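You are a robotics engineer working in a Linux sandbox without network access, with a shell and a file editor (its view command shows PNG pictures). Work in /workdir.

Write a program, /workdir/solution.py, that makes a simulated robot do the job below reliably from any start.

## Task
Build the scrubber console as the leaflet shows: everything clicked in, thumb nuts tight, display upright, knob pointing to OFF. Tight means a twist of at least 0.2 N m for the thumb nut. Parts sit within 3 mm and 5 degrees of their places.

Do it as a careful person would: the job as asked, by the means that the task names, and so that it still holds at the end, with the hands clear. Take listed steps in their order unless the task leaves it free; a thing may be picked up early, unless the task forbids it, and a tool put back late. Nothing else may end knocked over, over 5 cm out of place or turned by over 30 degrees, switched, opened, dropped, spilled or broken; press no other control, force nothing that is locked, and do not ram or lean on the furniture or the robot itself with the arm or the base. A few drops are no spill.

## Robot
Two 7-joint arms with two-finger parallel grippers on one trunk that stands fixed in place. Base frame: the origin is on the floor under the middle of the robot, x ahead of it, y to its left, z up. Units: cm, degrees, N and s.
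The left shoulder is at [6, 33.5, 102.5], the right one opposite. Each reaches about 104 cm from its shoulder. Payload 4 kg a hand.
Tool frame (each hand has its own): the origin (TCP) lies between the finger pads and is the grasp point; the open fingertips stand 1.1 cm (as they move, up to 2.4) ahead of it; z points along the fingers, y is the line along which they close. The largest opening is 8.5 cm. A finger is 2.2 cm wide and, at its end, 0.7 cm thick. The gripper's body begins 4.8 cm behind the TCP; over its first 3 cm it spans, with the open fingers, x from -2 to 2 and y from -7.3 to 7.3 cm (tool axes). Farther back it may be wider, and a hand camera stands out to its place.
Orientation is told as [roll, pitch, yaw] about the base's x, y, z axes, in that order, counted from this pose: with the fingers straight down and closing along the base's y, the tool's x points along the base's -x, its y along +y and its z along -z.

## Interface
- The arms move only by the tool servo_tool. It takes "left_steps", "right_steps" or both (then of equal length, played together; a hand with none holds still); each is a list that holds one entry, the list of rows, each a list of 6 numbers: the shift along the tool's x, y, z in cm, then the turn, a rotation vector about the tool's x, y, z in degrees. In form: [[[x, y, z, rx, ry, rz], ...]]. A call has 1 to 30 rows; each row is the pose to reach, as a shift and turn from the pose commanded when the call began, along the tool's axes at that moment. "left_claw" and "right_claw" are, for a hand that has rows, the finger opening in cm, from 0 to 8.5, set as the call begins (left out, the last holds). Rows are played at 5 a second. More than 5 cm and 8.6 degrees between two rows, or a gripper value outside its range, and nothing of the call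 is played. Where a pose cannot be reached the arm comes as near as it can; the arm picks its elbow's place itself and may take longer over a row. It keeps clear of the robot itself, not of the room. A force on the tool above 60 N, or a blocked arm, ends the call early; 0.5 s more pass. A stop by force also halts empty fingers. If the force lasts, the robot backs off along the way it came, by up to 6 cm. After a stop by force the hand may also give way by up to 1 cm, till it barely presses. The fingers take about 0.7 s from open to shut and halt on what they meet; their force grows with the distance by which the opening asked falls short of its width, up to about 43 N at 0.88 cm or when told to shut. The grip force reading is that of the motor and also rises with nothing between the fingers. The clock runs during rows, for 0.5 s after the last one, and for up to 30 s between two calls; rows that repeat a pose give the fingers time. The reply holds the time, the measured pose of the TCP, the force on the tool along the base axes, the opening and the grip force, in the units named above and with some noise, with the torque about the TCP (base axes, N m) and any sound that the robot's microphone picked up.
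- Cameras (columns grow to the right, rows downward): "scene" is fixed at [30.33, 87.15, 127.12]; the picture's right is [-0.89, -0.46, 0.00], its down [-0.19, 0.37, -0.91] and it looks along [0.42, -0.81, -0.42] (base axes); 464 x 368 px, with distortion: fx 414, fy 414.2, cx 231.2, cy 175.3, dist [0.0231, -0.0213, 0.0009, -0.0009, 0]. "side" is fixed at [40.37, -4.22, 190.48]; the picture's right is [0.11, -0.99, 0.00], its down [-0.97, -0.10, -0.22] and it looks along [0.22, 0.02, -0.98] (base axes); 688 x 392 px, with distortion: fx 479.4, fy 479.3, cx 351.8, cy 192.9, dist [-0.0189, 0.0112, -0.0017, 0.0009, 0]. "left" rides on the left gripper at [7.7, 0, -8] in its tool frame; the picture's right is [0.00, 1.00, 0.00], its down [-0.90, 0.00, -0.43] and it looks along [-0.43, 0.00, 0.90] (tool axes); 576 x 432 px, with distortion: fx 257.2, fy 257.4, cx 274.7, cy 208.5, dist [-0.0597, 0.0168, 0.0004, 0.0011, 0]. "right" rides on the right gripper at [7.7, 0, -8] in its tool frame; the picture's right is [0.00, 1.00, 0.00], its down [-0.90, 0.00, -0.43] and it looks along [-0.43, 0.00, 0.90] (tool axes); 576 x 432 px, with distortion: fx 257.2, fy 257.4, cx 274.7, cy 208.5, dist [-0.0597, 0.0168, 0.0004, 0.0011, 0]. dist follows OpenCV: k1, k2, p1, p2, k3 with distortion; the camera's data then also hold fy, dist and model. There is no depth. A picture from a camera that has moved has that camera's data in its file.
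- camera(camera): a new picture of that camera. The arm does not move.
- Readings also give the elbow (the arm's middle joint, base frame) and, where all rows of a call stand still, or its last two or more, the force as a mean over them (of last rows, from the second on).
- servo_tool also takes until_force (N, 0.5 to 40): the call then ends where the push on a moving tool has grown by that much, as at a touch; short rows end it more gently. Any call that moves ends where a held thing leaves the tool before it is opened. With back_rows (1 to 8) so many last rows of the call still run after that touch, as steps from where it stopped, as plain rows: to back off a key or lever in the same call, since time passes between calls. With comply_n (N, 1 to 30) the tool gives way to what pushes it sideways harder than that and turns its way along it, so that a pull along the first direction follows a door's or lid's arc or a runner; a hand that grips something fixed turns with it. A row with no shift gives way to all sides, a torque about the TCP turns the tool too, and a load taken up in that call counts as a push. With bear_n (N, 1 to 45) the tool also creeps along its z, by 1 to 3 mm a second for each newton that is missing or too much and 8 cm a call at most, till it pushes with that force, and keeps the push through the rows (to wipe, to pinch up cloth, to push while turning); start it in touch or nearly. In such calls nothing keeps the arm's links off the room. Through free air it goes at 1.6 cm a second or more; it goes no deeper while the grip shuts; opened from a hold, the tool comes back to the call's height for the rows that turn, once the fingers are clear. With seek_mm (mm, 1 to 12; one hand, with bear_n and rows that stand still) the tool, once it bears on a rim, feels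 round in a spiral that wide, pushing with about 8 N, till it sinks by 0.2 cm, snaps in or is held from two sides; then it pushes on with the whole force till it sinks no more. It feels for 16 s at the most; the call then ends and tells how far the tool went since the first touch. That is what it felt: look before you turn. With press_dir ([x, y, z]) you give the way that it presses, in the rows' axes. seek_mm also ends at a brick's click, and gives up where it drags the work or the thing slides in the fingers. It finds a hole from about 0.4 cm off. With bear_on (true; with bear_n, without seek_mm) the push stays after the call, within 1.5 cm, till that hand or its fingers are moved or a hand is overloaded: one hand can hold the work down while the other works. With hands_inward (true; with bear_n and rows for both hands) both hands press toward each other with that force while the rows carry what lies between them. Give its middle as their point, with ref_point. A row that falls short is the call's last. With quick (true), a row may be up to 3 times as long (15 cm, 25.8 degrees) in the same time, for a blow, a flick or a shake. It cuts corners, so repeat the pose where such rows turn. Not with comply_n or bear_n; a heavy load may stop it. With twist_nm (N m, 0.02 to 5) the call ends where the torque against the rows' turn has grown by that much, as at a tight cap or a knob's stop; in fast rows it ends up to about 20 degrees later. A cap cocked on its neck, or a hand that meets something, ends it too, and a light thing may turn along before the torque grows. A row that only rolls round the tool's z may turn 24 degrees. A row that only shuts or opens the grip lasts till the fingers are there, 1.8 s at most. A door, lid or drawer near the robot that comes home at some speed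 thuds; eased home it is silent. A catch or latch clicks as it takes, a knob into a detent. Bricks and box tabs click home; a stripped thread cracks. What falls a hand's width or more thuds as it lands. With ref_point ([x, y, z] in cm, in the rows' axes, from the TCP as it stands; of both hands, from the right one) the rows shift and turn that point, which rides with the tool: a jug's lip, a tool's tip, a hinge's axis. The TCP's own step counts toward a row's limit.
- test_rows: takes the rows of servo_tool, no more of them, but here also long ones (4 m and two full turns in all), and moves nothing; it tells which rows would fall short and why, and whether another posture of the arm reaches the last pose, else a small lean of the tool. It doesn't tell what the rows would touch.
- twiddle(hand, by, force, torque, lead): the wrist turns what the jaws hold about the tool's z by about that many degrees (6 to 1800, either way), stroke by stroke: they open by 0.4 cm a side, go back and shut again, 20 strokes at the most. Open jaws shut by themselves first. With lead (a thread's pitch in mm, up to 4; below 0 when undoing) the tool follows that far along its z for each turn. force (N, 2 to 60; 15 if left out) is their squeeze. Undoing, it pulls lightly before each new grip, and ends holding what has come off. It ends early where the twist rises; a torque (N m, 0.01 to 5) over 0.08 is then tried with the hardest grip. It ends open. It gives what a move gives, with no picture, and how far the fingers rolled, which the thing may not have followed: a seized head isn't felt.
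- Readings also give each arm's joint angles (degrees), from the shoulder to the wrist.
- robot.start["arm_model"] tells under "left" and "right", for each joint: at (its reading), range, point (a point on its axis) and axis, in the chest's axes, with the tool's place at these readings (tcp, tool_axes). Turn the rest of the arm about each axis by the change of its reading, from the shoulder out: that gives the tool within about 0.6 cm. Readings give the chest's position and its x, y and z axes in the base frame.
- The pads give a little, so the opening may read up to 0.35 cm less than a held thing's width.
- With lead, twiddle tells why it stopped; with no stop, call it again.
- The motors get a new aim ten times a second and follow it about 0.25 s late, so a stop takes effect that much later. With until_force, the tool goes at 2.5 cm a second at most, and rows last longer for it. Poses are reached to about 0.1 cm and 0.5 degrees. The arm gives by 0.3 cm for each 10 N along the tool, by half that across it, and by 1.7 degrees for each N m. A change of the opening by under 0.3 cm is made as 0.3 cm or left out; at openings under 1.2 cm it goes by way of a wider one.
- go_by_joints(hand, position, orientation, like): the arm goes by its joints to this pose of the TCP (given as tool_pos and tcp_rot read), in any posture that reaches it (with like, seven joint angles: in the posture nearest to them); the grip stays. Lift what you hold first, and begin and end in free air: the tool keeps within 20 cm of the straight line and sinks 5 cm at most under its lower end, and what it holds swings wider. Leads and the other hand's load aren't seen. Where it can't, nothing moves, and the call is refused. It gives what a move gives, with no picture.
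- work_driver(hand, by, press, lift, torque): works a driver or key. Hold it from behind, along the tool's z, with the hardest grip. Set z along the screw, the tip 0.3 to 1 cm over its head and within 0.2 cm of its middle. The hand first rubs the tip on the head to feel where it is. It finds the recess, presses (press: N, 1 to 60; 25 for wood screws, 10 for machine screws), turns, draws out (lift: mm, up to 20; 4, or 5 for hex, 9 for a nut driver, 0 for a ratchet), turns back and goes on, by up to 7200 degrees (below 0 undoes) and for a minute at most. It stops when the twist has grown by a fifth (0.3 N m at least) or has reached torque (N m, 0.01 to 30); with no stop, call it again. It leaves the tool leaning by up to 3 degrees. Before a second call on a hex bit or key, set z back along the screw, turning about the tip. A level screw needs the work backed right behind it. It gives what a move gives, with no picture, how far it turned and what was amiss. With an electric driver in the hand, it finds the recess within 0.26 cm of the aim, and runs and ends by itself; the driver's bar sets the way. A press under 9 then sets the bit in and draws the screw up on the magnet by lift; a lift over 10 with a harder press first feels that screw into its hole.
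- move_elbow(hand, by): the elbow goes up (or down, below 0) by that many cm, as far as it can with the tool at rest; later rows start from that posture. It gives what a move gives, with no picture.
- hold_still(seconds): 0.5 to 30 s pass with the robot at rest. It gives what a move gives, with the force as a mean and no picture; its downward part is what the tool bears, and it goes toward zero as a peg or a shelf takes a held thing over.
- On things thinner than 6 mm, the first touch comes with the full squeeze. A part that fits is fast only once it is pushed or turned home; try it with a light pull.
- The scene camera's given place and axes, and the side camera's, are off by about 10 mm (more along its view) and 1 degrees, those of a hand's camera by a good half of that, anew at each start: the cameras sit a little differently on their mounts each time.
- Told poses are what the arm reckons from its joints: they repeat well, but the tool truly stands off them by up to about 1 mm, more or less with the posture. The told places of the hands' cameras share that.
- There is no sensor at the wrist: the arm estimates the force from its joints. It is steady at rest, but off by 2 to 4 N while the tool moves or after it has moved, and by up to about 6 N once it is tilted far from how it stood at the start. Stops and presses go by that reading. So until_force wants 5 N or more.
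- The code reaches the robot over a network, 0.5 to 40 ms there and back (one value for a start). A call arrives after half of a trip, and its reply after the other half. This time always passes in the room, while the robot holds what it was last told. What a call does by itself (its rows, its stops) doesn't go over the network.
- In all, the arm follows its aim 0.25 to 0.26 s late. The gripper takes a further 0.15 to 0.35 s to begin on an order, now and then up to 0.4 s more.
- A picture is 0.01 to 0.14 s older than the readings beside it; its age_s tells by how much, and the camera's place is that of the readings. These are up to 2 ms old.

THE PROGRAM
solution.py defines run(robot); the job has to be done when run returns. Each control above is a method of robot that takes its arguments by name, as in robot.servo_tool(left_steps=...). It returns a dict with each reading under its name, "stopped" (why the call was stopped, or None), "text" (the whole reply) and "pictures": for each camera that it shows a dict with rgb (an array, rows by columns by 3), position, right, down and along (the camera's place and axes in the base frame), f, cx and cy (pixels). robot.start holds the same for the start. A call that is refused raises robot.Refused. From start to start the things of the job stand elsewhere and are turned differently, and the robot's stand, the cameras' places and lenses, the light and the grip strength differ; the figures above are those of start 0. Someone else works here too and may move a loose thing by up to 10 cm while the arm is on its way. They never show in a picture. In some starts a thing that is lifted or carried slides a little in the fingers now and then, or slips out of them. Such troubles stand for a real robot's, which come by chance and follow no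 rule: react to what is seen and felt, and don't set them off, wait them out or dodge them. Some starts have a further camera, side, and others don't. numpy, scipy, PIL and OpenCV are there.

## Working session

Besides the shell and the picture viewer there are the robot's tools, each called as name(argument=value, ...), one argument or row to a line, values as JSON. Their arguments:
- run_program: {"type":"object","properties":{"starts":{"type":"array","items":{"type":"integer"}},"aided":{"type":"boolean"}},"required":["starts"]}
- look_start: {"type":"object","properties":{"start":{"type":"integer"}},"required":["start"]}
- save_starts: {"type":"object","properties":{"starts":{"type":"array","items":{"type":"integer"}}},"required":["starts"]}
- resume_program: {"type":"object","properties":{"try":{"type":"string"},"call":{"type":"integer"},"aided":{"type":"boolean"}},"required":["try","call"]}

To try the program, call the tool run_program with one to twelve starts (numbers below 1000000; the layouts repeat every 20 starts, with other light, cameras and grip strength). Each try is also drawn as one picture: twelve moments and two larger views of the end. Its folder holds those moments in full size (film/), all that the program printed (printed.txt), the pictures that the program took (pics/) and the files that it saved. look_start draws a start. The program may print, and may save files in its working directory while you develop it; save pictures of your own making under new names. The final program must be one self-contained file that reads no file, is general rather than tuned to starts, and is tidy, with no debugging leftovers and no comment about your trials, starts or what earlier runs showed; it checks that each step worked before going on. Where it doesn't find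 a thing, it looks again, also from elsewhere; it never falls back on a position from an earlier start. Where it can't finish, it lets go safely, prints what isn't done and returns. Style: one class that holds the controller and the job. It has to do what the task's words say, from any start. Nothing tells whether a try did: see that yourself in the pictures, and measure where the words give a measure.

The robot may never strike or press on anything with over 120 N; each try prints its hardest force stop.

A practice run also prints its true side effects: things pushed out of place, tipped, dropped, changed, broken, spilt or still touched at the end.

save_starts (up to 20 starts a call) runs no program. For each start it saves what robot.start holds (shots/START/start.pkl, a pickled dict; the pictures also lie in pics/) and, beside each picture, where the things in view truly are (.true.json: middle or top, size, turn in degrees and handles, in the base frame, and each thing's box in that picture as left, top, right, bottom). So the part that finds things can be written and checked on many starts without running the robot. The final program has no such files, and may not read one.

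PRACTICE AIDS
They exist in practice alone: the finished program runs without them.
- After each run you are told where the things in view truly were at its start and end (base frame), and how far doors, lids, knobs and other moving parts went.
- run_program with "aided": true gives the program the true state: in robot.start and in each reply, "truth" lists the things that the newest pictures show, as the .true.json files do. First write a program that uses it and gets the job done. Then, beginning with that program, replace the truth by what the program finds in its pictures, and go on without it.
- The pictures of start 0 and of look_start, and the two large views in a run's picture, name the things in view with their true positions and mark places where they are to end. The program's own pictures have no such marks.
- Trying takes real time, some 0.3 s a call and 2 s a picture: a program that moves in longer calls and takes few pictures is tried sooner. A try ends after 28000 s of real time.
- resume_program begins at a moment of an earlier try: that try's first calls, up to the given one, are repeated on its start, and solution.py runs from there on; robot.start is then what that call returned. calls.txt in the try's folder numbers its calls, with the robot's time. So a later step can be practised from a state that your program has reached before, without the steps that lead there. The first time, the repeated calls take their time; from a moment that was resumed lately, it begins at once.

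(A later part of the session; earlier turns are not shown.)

```bash
cd /workdir && sed -n 431,840p src/c_job.py
```

```text
            if (abs(z) < 0.35 and abs(heading) < 110 and opening < OPEN
                    and all(abs(heading - p.heading) > 10 for p in found if p.spare == spare)):
                found.append(Record(heading=heading, width=np.ptp(shape.corners @ axis), opening=opening, spare=spare,
                                    middle=carry(part.frame, (0, 0, shape.size[2] / 2 if axis[2] else shape.waist)),
                                    square=not skew and not axis[2], cost=10 * abs(z) + abs(skew) / 15 + 3 * (1.4 - spare)))
        return found

    def plan_rescue(self, part):
        """The ways to take up a small fallen part: cost, hand, pose, pinch, and the tilt at which to set it down.

        Where there is room, that tilt turns the part by up to a quarter towards upright.
        """
        depth, options = np.ptp(carry(part.frame, SOLIDS[part.kind].corners)[:, 2]), []
        for hand, pinch in product(SIDES, self.pinches(part)):
            forward, _, down = part.frame[:3, 2] @ attitude(pinch.heading, 0)[:3, :3]
            lean, tip = np.degrees(np.arctan2(forward, -down)), fingertip(pinch.width)
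            points, things = gripper_points(pinch.opening), self.obstacles(hand, but=part)
            for tilt, offset in product(TILTS, (-0.7, 0, 0.7)):
                tool = shifted(attitude(pinch.heading, tilt), pinch.middle) @ pose((offset, 0, 0.7 - tip))
                if self.slack(hand, tool) < 0:
                    continue
                tool = shifted(tool, UP * max(0, rise(carry(tool, points), things, 0.15) + 0.3))
                x, _, z = carry(inverse(tool), pinch.middle)
                bite = min(tip - z, 1.1 - abs(x))
                if bite > -0.25 * depth:
                    turn = np.clip(lean, -90, 90) if abs(lean) < 170 else 90 * np.sign(15 - tilt)
                    rights = pinch.square and TILTS[0] - 5 <= tilt + turn <= TILTS[-1] + 5
                    cost = self.cost(hand, tool, points, things) + pinch.cost + 10 * max(0, 0.4 - bite) ** 2
                    cost += 5 * (not rights) + abs(offset) + ((tilt - 15) / 45) ** 2 + 0.5 * (hand != self.busy)
                    options.append((cost, hand, tool, pinch, tilt + turn * rights))
        return options

    def plan_drag(self, part):
        """The hand and its pose on a fallen part's top, and the way to draw it: into the open, or to tip it up."""
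        corners, things = carry(part.frame, SOLIDS[part.kind].corners), self.obstacles(self.busy, but=part)
        top = pose(corners[corners[:, 2] > corners[:, 2].max() - 0.1].mean(0), (0, 0, -90))
        ways = [2.2 * (self.housing[self.busy] @ pose(turn=(0, 0, spin)))[:3, 0] for spin in range(0, 360, 45)]
        way = min(ways, key=lambda way: sum(crowding(corners + share * way, things) for share in (0.5, 1)))
        if toppled(part):
            way = -2.5 * part.frame[:3, 2] * (1, 1, 0)
        points, options = gripper_points(0), []
        for hand, heading, tilt in product(SIDES, range(-90, 91, 30), (10, 25, 40)):
            tool = top @ grip_pose(grip(0, 0, 0), heading, tilt)
            cost = sum(self.cost(hand, shifted(tool, share * way - 0.5 * UP), points, things) for share in (0, 1))
            options.append((cost + tilt / 40 + 0.5 * (hand != self.busy), hand, tool, way))
        return self.cheapest(options)

    def plan_set_down(self, hand, tilt):
        """A pose on another, free piece of the bench for the held part, with the tool at this tilt.

        A part that still lies on its side is laid across the arm, the way it is best picked up to be righted.
        """
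        shape, things, here = SOLIDS[self.held.part.kind], self.obstacles(hand), self.aim[hand][:3, 3]
        places = [np.array([x, y * SIDES[hand], BENCH_Z]) for x, y in product(range(56, 69, 3), range(0, 58, 3))]
        places = [(0.04 * apart(place, here) - gaps(place[None], things, 9).min(), place) for place in places
                  if apart(place, self.shoulder[hand]) < 61 and apart(place, here) > 5]
        points, options = gripper_points(self.held.opening), []
        for (penalty, place), heading in product(sorted(places, key=lambda option: option[0])[:8], range(-90, 91, 10)):
            tool = attitude(heading, tilt)
            tool = shifted(tool, place - middle_of(shape, tool @ self.held.hold))
            tool = shifted(tool, UP * rise(carry(tool, np.r_[points, carry(self.held.hold, shape.hull)]), [], 0))
            frame, outward = tool @ self.held.hold, (place - self.shoulder[hand])[:2]
            askew = self.askew(shape, frame) if lean_of(frame) < 30 else 1.5 * frame[:2, 2] @ outward
            options.append((penalty + self.cost(hand, tool, points, things) + (askew / 40) ** 2, frame))
        return self.cheapest(options)[0]

    # ------------------------------------------------------------ taking a part

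    def seize(self, hand, part, goal, width, opening):
        """Lowers the fingers round a part of this width, grips it and notes how it sits in them."""
        shape = SOLIDS[part.kind]
        top = carry(part.frame, shape.corners[np.linalg.norm(shape.corners[:, :2], axis=1) < 6])[:, 2].max()
        up = part.frame[:3, 2] if lean_of(part.frame) < 30 else UP
        above = shifted(goal, up * (rise(carry(goal, gripper_points(width)), [], 0, top) + 1.0))
        self.move(hand, above, opening=opening, rest=3)
        if not self.move(hand, goal, step=0.4, until_force=8):
            if self.tool(hand)[2, 3] > goal[2, 3] + 0.4:
                raise Setback('the fingers met something')
            self.move(hand, shifted(goal, UP * (self.tool(hand)[2, 3] - goal[2, 3] + 0.2)))
        self.set_fingers(hand, 0)
        if not width - 0.35 < self.width(hand) < opening - 0.45:
            self.set_fingers(hand, opening)
            raise Setback('the fingers did not get hold of it')
        self.forget(part)
        self.lost_at = None
        self.held = Record(part=part, width=width, opening=opening, hold=inverse(self.tool(hand)) @ part.frame, origin=part.frame)

    def release(self, hand):
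        opening, self.held = self.held.opening, None
        self.set_fingers(hand, opening)
        self.move(hand, shifted(self.aim[hand], UP * 4), step=1)

    def put_down(self, hand, frame):
        """Sets the held part down on the bench in this pose."""
        part, goal = self.held.part, frame @ inverse(self.held.hold)
        self.bring(hand, shifted(goal, UP * 1.0))
        self.move(hand, shifted(goal, -UP), step=0.2, until_force=7, rest=0)
        self.ease_off(hand, goal)
        self.release(hand)
        part.frame = frame
        self.doubt(part)
        self.loose.append(part)

    def drag(self, part):
        """Draws a fallen part along by its top with the shut fingertips."""
        hand, goal, way = self.plan_drag(part)
        self.tried.append(goal)
        self.travel(hand, self.within_reach(hand, shifted(goal, UP * 4)), opening=0)
        self.move(hand, shifted(goal, UP * 1.2))
        if not self.move(hand, shifted(goal, -UP * 1.6), step=0.2, until_force=6, rest=0):
            self.move(hand, shifted(self.aim[hand], way), step=0.25, bear_n=7)
            self.aim[hand] = self.tool(hand)
        self.move(hand, shifted(self.aim[hand], UP * 5), step=1)
        part.frame = shifted(part.frame, way / 2)
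        self.doubt(part)

    def rescue(self, part):
        """Moves a small fallen part to a free piece of the bench, and turns it towards upright if it can.

        A part that lies too cramped for the fingers, or has foiled them twice, is first dragged.
        """
        foiled = sum(apart(old[:, 3], middle_of(SOLIDS[part.kind], part.frame)) < 2.5 for old in self.tried) % 3 == 2
        options = [] if foiled or toppled(part) else self.plan_rescue(part)
        if all(option[0] >= OUT_OF_REACH for option in options):
            return self.drag(part)
        hand, goal, pinch, tilt = self.cheapest(options)
        self.tried.append(goal)
        self.travel(hand, self.within_reach(hand, shifted(goal, UP * 5.5)), opening=pinch.opening)
        self.seize(hand, part, goal, pinch.width, pinch.opening)
        self.put_down(hand, self.plan_set_down(hand, tilt))

    def measure_part(self, hand, task, before):
        """A standing part as the hand sees it from close by, or None if it is not there."""
        view = self.look(hand)
        seen = [part for part in self.notice(hand, view) if part.kind == task.kind and part.state == 'standing']
        self.forget(before)
        part = next((part for part in seen if apart(part.frame[:, 3], before.frame[:, 3]) < 1.0), None)
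        if part:
            self.square_up(part)
            spread = (0.3, 0.3, 0.01, 0.01, 0.01, 8 if task.shape.symmetry else 0.01)
            part.frame = refine(view, task.shape, part.frame, spread, edge_reaches(task.shape))[0]
        return part

    def take(self, task):
        """Finds a part of the task's kind, sets it on its foot if it has fallen, and grips it."""
        missed = []
        for _ in range(10):
            part = self.locate(task.kind)
            elusive = any(apart(place, part.frame[:, 3]) < 0.8 for place in missed)
            if (part.state == 'fallen' or elusive) and task.kind not in PLATES:
                self.rescue(part)
                continue
            if part.state == 'standing':
                self.square_up(part)
            hand, grasp = self.plan_grasp(task, part)
            expected = part.frame
            self.travel(hand, self.within_reach(hand, shifted(expected @ grasp, UP * 5.5)), opening=OPEN)
            if part.state == 'standing':
                part = self.measure_part(hand, task, part)
            if part is None:
                missed.append(expected[:, 3])
            elif abs(yaw_of(inverse(expected) @ part.frame)) < 15 and self.slack(hand, part.frame @ grasp) > -0.5:
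                if part.state == 'standing' or task.origin is None:
                    task.origin = part.frame
                self.tried.append(part.frame @ grasp)
                self.seize(hand, part, part.frame @ grasp, task.grip.width, task.grip.width + SPARE)
                self.held.origin = task.origin
                self.sight_part(hand, task, self.look(hand), False)
                return hand
        raise Setback('it is not where it was seen')

    def let_go(self):
        """After a setback, frees the hand: what it still holds goes back to where it was taken from."""
        hand, self.upset = self.busy, True
        for part in self.loose:
            if part.state == 'fallen' or apart(part.frame[:, 3], self.aim[hand][:, 3]) < 3:
                self.doubt(part)
        if self.held:
            try:
                self.put_down(hand, self.held.origin)
            except Setback as trouble:
                print(f'Not put back: {trouble}.')
        if self.held:
            self.release(hand)
        elif self.aim[hand][2, 3] < TRAVEL_Z:
            self.move(hand, self.at_height(hand, self.aim[hand], TRAVEL_Z), step=1.5)

    # ------------------------------------------------------------ fitting a part

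    def sight_part(self, hand, task, view, carried):
        """Mends the held part's pose in the fingers from a view; a part that was carried may have slid down."""
        tool, turn = self.tool(hand), 1 if task.shape.symmetry else 0.01
        before = tool @ self.held.hold
        reaches = edge_reaches(task.shape)
        frame, share = refine(view, task.shape, before, (0.2, 0.2, 0.03, 0.5, 0.5, turn), reaches)
        if carried:
            slid, better = refine(view, task.shape, shifted(before, -0.3 * UP), (0.02, 0.02, 0.3, 0.3, 0.3, turn), reaches)
            if 0.2 < (before - slid)[2, 3] < 0.55 and better >= share - 0.02:
                frame = slid
        self.held.hold = inverse(tool) @ frame
        hide(view, task.shape, frame)

    def sight_seat(self, hand, task, view):
        """The pose of a task's seat as a view shows it."""
        for t in self.tasks:
            if t.frame is not None and t.carrier == task.carrier:
                hide(view, t.shape, self.housing[hand] @ t.frame)
        expected = self.carrier_frame(hand, task.carrier)
        frame, share = refine(view, SOLIDS[task.carrier], expected, (0.1, 0.1, 0.03, 0.03, 0.03, 0.3))
        return (frame if share > 0.4 else expected) @ task.seat

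    def line_up(self, hand, task):
        """Brings the held part just over its seat. Returns the seat and the tool's pose for it."""
        way = self.plan_fitting(hand, task, self.held.hold)[1]
        goal = self.carrier_frame(hand, task.carrier) @ task.seat @ way @ inverse(self.held.hold)
        self.bring(hand, shifted(goal, UP * (task.entry + 1.5)))
        for carried in (True, False):
            view = self.look(hand)
            self.sight_part(hand, task, view, carried)
            seat = self.sight_seat(hand, task, view)
            goal = seat @ way @ inverse(self.held.hold)
            self.move(hand, shifted(goal, UP * (task.entry + 0.4)), step=0.5, rest=2)
        return seat, goal

    def press(self, hand, goal, most):
        """Lowers the tool to the goal and presses on, step by step, till a click is heard; tells whether it was.

        The stretched arm bends under the load, so it is driven a little inwards and turned against that.
        Well short of the goal it presses only lightly.
        """
        back = (self.shoulder[hand] - goal[:3, 3]) * (1, 1, 0)
        back /= np.linalg.norm(back)
        self.clicked = False
        self.move(hand, shifted(goal, -0.4 * UP), step=0.15, until_force=6, rest=0)
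        for _ in range(12):
            limit = most if self.tool(hand)[2, 3] - goal[2, 3] < 0.8 else min(most, 12)
            more = min(7, limit + 1 - self.reading[hand + '_ft_force'][2])
            if self.clicked or more < 2:
                break
            turn = turn_of(goal @ inverse(self.tool(hand))) + 0.09 * more * np.cross(back, UP)
            aim = pose(turn=turn) @ self.aim[hand]
            aim[:3, 3] = self.aim[hand][:3, 3] + 0.08 * more * (0.24 * back - UP)
            if not self.move(hand, aim, step=0.2):
                break
        self.ease_off(hand, goal)
        return self.clicked

    def ease_off(self, hand, goal):
        """Takes the load off without moving the tool."""
        self.move(hand, shifted(goal, UP * (self.tool(hand)[2, 3] - goal[2, 3])), step=0.6)

    def place(self, task):
        """Takes a part, puts it into its seat and lets go of it."""
        hand = self.take(task)
        for _ in range(2):
            seat, goal = self.line_up(hand, task)
            clicked = self.press(hand, goal, 8 if task.rests else 32)
            height = (self.tool(hand) @ self.held.hold - seat)[2, 3]
            if task.kind == 'nut' and height < 0.2:
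                part = self.held.part
                self.put_down(hand, self.held.origin)
                part.frame = part.frame @ pose(UP * task.shape.size[2], (180, 0, 0))
                self.rescue(part)
                raise Setback('it is upside down')
            if clicked or (task.rests and height < task.rests):
                task.frame = inverse(self.housing[hand]) @ self.carrier_frame(hand, task.carrier) @ task.seat
                return self.release(hand)
        raise Setback('it does not go into its seat')

    def unseat(self, task, trouble):
        """Gives up the belief that a part is in its seat."""
        self.lost_at, task.frame = (self.housing[self.busy] @ task.frame)[:3, 3], None
        raise Setback(trouble)

    def check_seat(self, hand, task):
        """Makes sure that a part which only lies in its place does lie there."""
        seat = self.housing[hand] @ task.frame
        frame, share = refine(self.inspect(hand), task.shape, seat, (0.3, 0.3, 0.15, 2, 2, 2), (5, 3, 2, 1.5))
        error = inverse(seat) @ frame
        if share < 0.5 or np.linalg.norm(error[:3, 3]) > 0.5 or np.linalg.norm(turn_of(error)) > 2.5:
            self.unseat(task, 'it does not lie in its place')

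    def press_home(self, hand, task):
        """Presses on the middle of a part with the shut fingertips."""
        goal = self.housing[hand] @ task.frame @ grip_pose(grip(0, task.shape.size[2], 0), -20 * SIDES[hand], 24)
        self.travel(hand, shifted(goal, UP * 1.5), opening=0)
        clicked = self.press(hand, goal, 32)
        self.move(hand, shifted(goal, UP * 3), step=0.6)
        if not clicked:
            self.unseat(task, 'it does not click in')

    def tighten(self, task):
        """Screws a nut down its stud stroke by stroke, till the fingers slip on it and it resists a new twist at once."""
        hand = max(SIDES, key=lambda side: SIDES[side] * (self.housing[side] @ task.frame)[1, 3])
        seat, wide = self.housing[hand] @ task.frame, task.grip.width + SPARE
        turned = firm = 0

        def grasp(heading):
            return shifted(seat @ grip_pose(task.grip, heading, 20), UP * NUT_PITCH * max(0, NUT_TURNS - turned / 360))

        def heading():
            return yaw_of(inverse(seat) @ self.aim[hand]) - 90

        def sweep(end):
            return [grasp(h) for h in np.linspace(heading(), end, int(abs(end - heading()) / 8) + 2)]

        def stroke(**options):
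            self.play(hand, [self.aim[hand]] * 2 + sweep(first), wide)
            self.set_fingers(hand, 0)
            if abs(self.width(hand) - task.grip.width) > 0.4:
                self.set_fingers(hand, wide)
                self.unseat(task, 'it is not on its stud')
            self.play(hand, sweep(last), **options)
            return first - heading()
        headings = [h for h in range(-90, 91, 5) if self.slack(hand, grasp(h)) > 0.3]
        first, last, middle = max(headings), min(headings), np.mean(headings)
        self.travel(hand, self.within_reach(hand, shifted(grasp(middle), UP * 3)), opening=wide)
        seat = self.sight_seat(hand, task, self.look(hand))
        self.move(hand, grasp(middle), step=0.4)
        while turned < (NUT_TURNS + 0.7) * 360:
            turned += stroke()
        for _ in range(8):
            firm = firm + 1 if stroke(twist_nm=NUT_TWIST) < 40 else 0
            if firm == 2:
                break
        self.set_fingers(hand, wide)
        self.move(hand, shifted(grasp(heading()), UP * 3), step=1)
        if firm < 2:
            raise Setback('it does not come tight')

    def set_pointer(self, hand, task):
        """Looks where the knob points and, if need be, turns it to OFF."""
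        seat = self.housing[hand] @ task.frame
        for _ in range(4):
            view = self.look_at(hand, seat[:3, 3], seat[:3, 3] + (-2, 0, 15))
            frame = follow_pointer(view, seat)
            if frame is None:
                self.unseat(task, 'it is not on its shaft')
            if abs(yaw_of(inverse(seat) @ frame)) < 3:
                return
            grasp = grip_pose(task.grip, -20 * SIDES[hand], 24)
            self.travel(hand, shifted(frame @ grasp, UP * 3), opening=task.grip.width + SPARE)
            self.move(hand, frame @ grasp, step=0.4, until_force=8)
            self.set_fingers(hand, 0)
            self.move(hand, seat @ grasp, turn=2, rest=2)
            self.set_fingers(hand, task.grip.width + SPARE)
        raise Setback('it does not point to OFF')

    def secure(self, task):
        """Does what is left to do for a part once it is in its place."""
        if task.kind in PLATES:
            self.check_seat(self.busy, task)
        elif task.kind == 'nut':
            self.tighten(task)
        elif task.kind == 'knob':
            self.set_pointer(self.busy, task)
        elif task.kind == 'display' and not self.clicked:
            self.press_home(self.busy, task)

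    def fit(self, task):
        """Fits one part, with fresh tries after a setback."""
        self.tried = []
        for attempt in range(6):
            try:
                if (task.kind == 'fascia' or attempt) and (self.lost_at is None or task.kind not in PLATES):
                    self.follow_housing(self.busy)
                if task.frame is None:
                    self.place(task)
                self.secure(task)
                task.done = True
                return
            except (Setback, self.robot.Refused) as trouble:
                print(f'The {task.kind}: {trouble}.')
                self.let_go()

    def prepare(self):
        self.turn_hands_out()
        for hand in SIDES:
            self.find_bearings(hand)
            for place in SURVEY:
                self.notice(hand, self.look_from(hand, *place))

    def assemble(self):
        self.prepare()
        for task in self.tasks:
            self.fit(task)
            if not task.done:
                break

    def withdraw(self):
        if self.held:
            self.release(self.busy)
        if self.busy:
            self.park(self.busy)

    def build(self):
        """Does the job, in the leaflet's order and as far as it can, and takes the hands clear."""
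        for stage in (self.assemble, self.withdraw):
            try:
                stage()
            except (Setback, self.robot.Refused) as trouble:
                print(f'Stopped: {trouble}.')
        missing = [task.kind for task in self.tasks if not task.done]
        print(f'Not done: {", ".join(missing)}.' if missing else 'The console is built.')
```

```bash
cd /workdir && cat src/y_run.py src/z_dev.py; cat ed.py sm.sh sec.sh t_snap.py
```

```text
def run(robot):
    ConsoleBuilder(robot).build()
import pickle, os, time, json, re
np.set_printoptions(suppress=True, precision=2, linewidth=200)
import builtins
_log = None
def print(*a):
    global _log
    _log = _log or open('log.txt', 'w'); builtins.print(*a, file=_log, flush=True)
def _f(T): return f'{T[:3,3].round(2)} yaw {yaw_of(T):.1f} lean {lean_of(T):.1f}'
NAMES = {'board': 'relay board', 'fascia': 'console fascia', 'relay': 'plug-in relay', 'fuse': 'cartridge fuse', 'nut': 'thumb nut', 'lens': 'signal lens', 'display': 'hour display', 'button': 'push button', 'knob': 'water knob', 'stop button': 'stop button'}
class Spy:
    def __init__(self, robot, n=0): self.r, self.n, self.start, self.Refused, self.truth, self.last = robot, n, robot.start, robot.Refused, None, None
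    def __getattr__(self, name):
        def call(**kw):
            out = getattr(self.r, name)(**kw); self.n += 1; self.last = name
            if name == 'camera':
                tr = out.get('truth'); self.truth = tr.get('things', tr) if isinstance(tr, dict) else tr
            h = next((h for h in SIDES if h + '_steps' in kw), kw.get('hand'))
            if h and name != 'test_rows':
                extra = [l for l in out['text'].split('\n') if l and not re.match(r'(clock|left_|right_|chest|(left|right) joints allow)', l)]
                extra = [re.sub(r'; the commanded pose.*|\((left|right) hand\)', '', l).replace('the force on the tool changed by as much as was asked', 'force') for l in extra if not l.startswith('stops so far')]
                rows = kw.get(h + '_steps', [[[]]])[0]
                o = {k.replace(h + '_', ''): (np.round(v, 2).tolist()) for k, v in kw.items() if not k.endswith('steps') and k not in ('hand', 'press_dir')}
                print(f" #{self.n} {out['clock']} {h[0]} {len(rows)}r {o} -> {out[h+'_tool_pos']} F{out[h+'_ft_force']} M{out[h+'_moment']} w{out[h+'_width']} {extra or ''}")
            return out
        return call
STATE = ('aim', 'posture', 'mount', 'housing', 'loose', 'busy', 'upset', 'lost_at')
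class Dev(ConsoleBuilder):
    watch = None; drop = None; task = None
    def save(self, **more):
        if self.robot.last == 'camera': self.set_fingers(self.busy, 8.5)
        pickle.dump(dict({k: getattr(self, k) for k in STATE}, tasks=[(t.done, t.frame) for t in self.tasks], shoulder=self.shoulder, **more), open(f'state_{self.robot.n}.pkl', 'wb'))
        print('STATE', self.robot.n)
    def load(self, f):
        d = pickle.load(open(f, 'rb'))
        for k in STATE + ('shoulder',):
            if k in d: setattr(self, k, d[k])
        for t, (a, b) in zip(self.tasks, d['tasks']): t.done, t.frame = a, b
        for p in self.loose: vars(p).setdefault('state', 'standing'); vars(p).setdefault('score', 1)
        return d
    def true(self, kind, near=None):
        name = NAMES.get(kind) or NAMES[kind.split()[-1]]
        l = [x for x in self.robot.truth or [] if x['name'] == name]
        if near is not None: l = sorted(l, key=lambda x: np.linalg.norm(np.array(x['centre']) - near))[:1]
        return [(x['centre'], x['yaw'], x['tilt']) for x in l]
    def plan_grasp(self, task, part):
        t0 = time.time(); hand, g = super().plan_grasp(task, part)
        print('plan', task.kind, part.state, _f(part.frame), hand, f'head {yaw_of(part.frame @ g):.0f} tilt {180 - lean_of(g):.0f} room {gaps(carry(part.frame @ g, gripper_points(task.grip.width + SPARE)), self.obstacles(hand, part)).min():.2f} {time.time() - t0:.1f}s')
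        return hand, g
    def plan_rescue(self, part):
        t0 = time.time(); options = super().plan_rescue(part)
        if not options: print('rescue', part.kind, 'no options'); return options
        cost, hand, tool, pinch, tilt = min(options, key=lambda o: o[0])
        print('rescue', part.kind, hand, tool[:3, 3], f'head {yaw_of(tool):.0f} tilt {np.degrees(np.arcsin(tool[2, 0])):.0f}->{tilt:.0f} w {pinch.width:.2f}/{pinch.opening:.2f} pc {pinch.cost:.1f} cost {cost:.1f} {time.time() - t0:.1f}s')
        return options
    def plan_drag(self, part):
        hand, tool, way = super().plan_drag(part)
        print('DRAG', part.kind, hand, tool[:3, 3], f'head {yaw_of(tool):.0f} tilt {tilt_of(tool):.0f} way', way); return hand, tool, way
    def plan_set_down(self, hand, tilt):
        f = super().plan_set_down(hand, tilt); print('setdown', _f(f), f'head {yaw_of(f @ inverse(self.held.hold)):.0f}'); return f
    def measure_part(self, hand, task, before):
        part = super().measure_part(hand, task, before)
        print('close', task.kind, part and _f(part.frame), 'true', self.true(task.kind, before.frame[:3, 3]))
        return part
    def suspects(self, hand, view, kind):
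        t0 = time.time(); r = super().suspects(hand, view, kind)
        print('suspects', kind, r, 'true', self.true(kind), f'{time.time() - t0:.1f}s'); self.snap(hand, what='search', kind=kind); return r
    def study(self, kind, point):
        self.studying = (kind, point); part = super().study(kind, point); self.studying = None
        print('study', kind, point, '->', part.frame is not None and (part.state, middle_of(SOLIDS[kind], part.frame), f'yaw {yaw_of(part.frame):.0f} lean {lean_of(part.frame):.0f}'), 'fit', [round(float(part.score), 2)], 'true', self.true(kind, point)); return part
    studying = None
    def look_at(self, hand, point, place):
        v = super().look_at(hand, point, place)
        if self.studying: self.snap(hand, what='study', kind=self.studying[0], point=point)
        else:
            seat = self.housing[hand] @ self.tasks[15].frame; f = follow_pointer(v, seat); self.snap(hand, what='pointer', kind='knob')
            print('POINTER', f is not None and round(yaw_of(inverse(seat) @ f), 1), self.true('knob'))
        return v
    def plan_fitting(self, hand, task, hold):
        c, way = super().plan_fitting(hand, task, hold)
        return c, way @ pose(turn=(0, 0, CFG.get('knob', 0) * (task.kind == 'knob' and self.held is not None)))
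    def unwind(self, hand):
        print('UNWIND', hand, self.reading[hand + '_joint angles']); super().unwind(hand)
    def look(self, hand):
        if self.reading['clock'] > CFG.get('cap', 2400): raise Timeout()
        self.view = super().look(hand); return self.view
    def snap(self, hand, **more):
        v = self.view
        pickle.dump(dict(hand=hand, told=v.told, frame=v.frame, lens=v.lens, ceiling=v.ceiling, dist=v.dist, rgb=np.clip(v.rgb, 0, 255).round().astype(np.uint8), width=self.width(hand), truth=self.robot.truth,
                         housing=self.housing[hand], frames=[t.frame for t in self.tasks], loose=self.loose, **more), open(f'snap_{self.robot.n:03d}.pkl', 'wb'))
    def sight_part(self, hand, task, view, carried):
        hold = self.held.hold; self.snap(hand, what='sight', kind=task.kind, tool=self.tool(hand), hold=hold, carried=carried)
        v = Record(**{**vars(view), 'hidden': view.hidden.copy()})
        super().sight_part(hand, task, view, carried); T = self.tool(hand); P = T @ self.held.hold
        share = refine(v, task.shape, P, [0.001] * 6, (1.5,))[1]
        mid = carry(P, (0, 0, task.shape.size[2] / 2)); moved = (P - T @ hold)[:3, 3]
        print('sight', task.kind, 'mid', mid, f'yaw {yaw_of(P):.1f} lean {lean_of(P):.1f}', 'moved', moved, f'share {share:.2f}', 'true', self.true(task.kind, mid), 'SLID' if moved[2] < -0.15 else '')
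    def sight_seat(self, hand, task, view):
        self.watch = seat = super().sight_seat(hand, task, view)
        print('   seat off', (seat - self.carrier_frame(hand, task.carrier) @ task.seat)[:3, 3])
        return seat
    def play(self, hand, path, *a, **k):
        r = super().play(hand, path, *a, **k)
        if self.watch is not None and self.held:
            rel = inverse(self.watch) @ self.tool(hand) @ self.held.hold
            if rel[2, 3] < 2.5 and np.linalg.norm(rel[:2, 3]) < 2: print('      rel', rel[:3, 3], turn_of(rel))
        return r
    def glide(self, hand, *goals, **options):
        if self.held and self.drop is not None and len(goals) > 6:
            share, self.drop = self.drop, None
            path = [self.aim[hand]]
            for g in goals: path += between(path[-1], g, CARRY_STEP, 7.5)
            n = 5 + int(share * (len(path) - 8))
            self.play(hand, path[1:n]); held, self.held = self.held, None
            self.play(hand, path[n:n + 3], held.width + 1.0)
            self.lost_at = (self.tool(hand) @ held.hold)[:3, 3]
            print('DROPPED', held.part.kind, 'from', held.part.frame[:3, 3], 'at', (path[n] @ held.hold)[:3, 3])
            self.held = held; self.release(hand)
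            raise Setback('dropped on purpose')
        super().glide(hand, *goals, **options)
        error = inverse(goals[-1]) @ self.tool(hand)
        if np.linalg.norm(error[:3, 3]) > 0.4 or np.linalg.norm(turn_of(error)) > 2: print('SHORT', error[:3, 3], turn_of(error))
    def cheapest(self, options):
        try: return super().cheapest(options)
        except Setback as e: raise Abort(e)
    def locate(self, kind):
        try: return super().locate(kind)
        except Setback as e:
            if 'not found' in str(e): raise Abort(e)
            raise
    def tighten(self, task):
        if CFG.get('tighten', 1): super().tighten(task)
    def fit(self, task):
        print('=====', task.kind); self.watch = None; i = next(i for i, t in enumerate(self.tasks) if t is task)
        self.drop = RNG.uniform(*CFG.get('where', (0, 1))) if i in CFG.get('drops', []) else None
        try: super().fit(task)
        except Abort as e:
            print('ABORT', e); self.let_go(); task.frame = task.frame if task.frame is not None else pose((30, 0, -30))
        self.save()
        if not task.done: print('FAILED', task.kind)
class Abort(Exception): pass
class Timeout(Exception): pass
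CFG = json.load(open('/workdir/cfg.json'))
CFG.update(CFG.get('per', {}).get((re.findall(r'start(\d+)', os.getcwd()) + [''])[0], {}))
RNG = np.random.default_rng([CFG.get('seed', 0)] + [int(x) for x in re.findall(r'start(\d+)', os.getcwd())])
def run(robot):
    cfg = CFG
    if 'arm_model' not in robot.start: robot.start['arm_model'] = pickle.load(open('/workdir/shots/0/start.pkl', 'rb'))['arm_model']
    b = Dev(Spy(robot))
    if robot.start['clock'] > 0:
        b.robot.n = int(re.search(r'state_(\d+)', cfg['state']).group(1)); b.load('/workdir/runs/' + cfg['state'])
    else:
        b.prepare(); b.save()
        for p in b.loose: print(p.kind, _f(p.frame))
    if cfg['upto'] < 0: return exec(open('/workdir/exp.py').read(), dict(globals(), b=b, robot=b.robot))
    for i, t in enumerate(b.tasks[:cfg['upto']]):
        if not t.done and i not in cfg.get('skip', []):
            try: b.fit(t)
            except Timeout: print('TIMEOUT'); break
            if not t.done and t.carrier == 'housing': break
    if b.held: b.release(b.busy)
    b.park(b.busy)
A,B,C,D='src/a_models.py','src/b_vision.py','src/c_job.py','src/z_dev.py'
def sub(f, a, b):
    s=open(f).read(); assert s.count(a)==1, (f, a, s.count(a)); open(f,'w').write(s.replace(a,b))
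def span(f, a, b, new):
    s=open(f).read(); i=s.index(a); j=s.index(b,i); open(f,'w').write(s[:i]+new+s[j:])
#!/bin/sh
# summary log without the calls: sm.sh run [from-pattern]
sed -n "/${2:-=====}/,\$p" /workdir/runs/$1/log.txt | grep -v '^ #\|^      rel\|^   seat off\|^STATE' | sed -e 's/array(//g; s/np.float64//g; s/[(),]//g; s/  */ /g' | cut -c1-${W:-190}
#!/bin/sh
./sm.sh $1 | awk -v k="$2" -v n="${3:-1}" '/^=====/{on=0; if ($0=="===== " k) {c++; if (c==n) on=1}} on' | sed -e 's/ true \[\[.*\] .*\[\(.*\)\] \(-*[0-9.]* [0-9]*\)\] [0-9.]*s$/ .../' | head -${4:-20}
import glob,pickle,sys,re,time,numpy as np
exec(open('/workdir/src/a_models.py').read()+open('/workdir/src/b_vision.py').read()+open('/workdir/src/c_job.py').read())
np.set_printoptions(suppress=True,precision=2,linewidth=200)
NAMES = {'board': 'relay board', 'fascia': 'console fascia', 'relay': 'plug-in relay', 'fuse': 'cartridge fuse', 'nut': 'thumb nut', 'lens': 'signal lens', 'display': 'hour display', 'button': 'push button', 'knob': 'water knob', 'stop button': 'stop button'}
def load(f):
    d=pickle.load(open(f,'rb')); rgb=d['rgb'].astype(np.float32)
    v=Record(rgb=rgb,told=d['told'],frame=d['frame'],lens=d['lens'],dist=d['dist'],shape=rgb.shape[:2],misfits={},ceiling=d.get('ceiling',np.full(3,255,np.float32)))
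    v.hidden=gripper_mask(v,d['width'],3); d['v']=v
    b=ConsoleBuilder.__new__(ConsoleBuilder); b.tasks=leaflet(); b.housing={h:d['housing'] for h in SIDES}; b.loose=d.get('loose',[])
    for t,fr in zip(b.tasks,d['frames']): t.frame=fr
    d['b']=b; d['file']=f
    return d
def true(d,kind,near):
    name=NAMES.get(kind) or NAMES[kind.split()[-1]]
    l=[x for x in d['truth'] or [] if x['name']==name]
    return min(l,key=lambda x:np.linalg.norm(np.array(x['centre'])-near),default=None)
def crop(d,point,half=70,sc=2,img=None):
    u,w=project(d['v'],point)[0].astype(int); im=d['v'].rgb if img is None else np.dstack([img*255]*3)
    c=cut(np.ascontiguousarray(im,np.float32),(u-half,w-half),(2*half,2*half))
    return cv2.resize(np.clip(c,0,255).astype(np.uint8)[:,:,::-1],None,fx=sc,fy=sc,interpolation=cv2.INTER_CUBIC)
```

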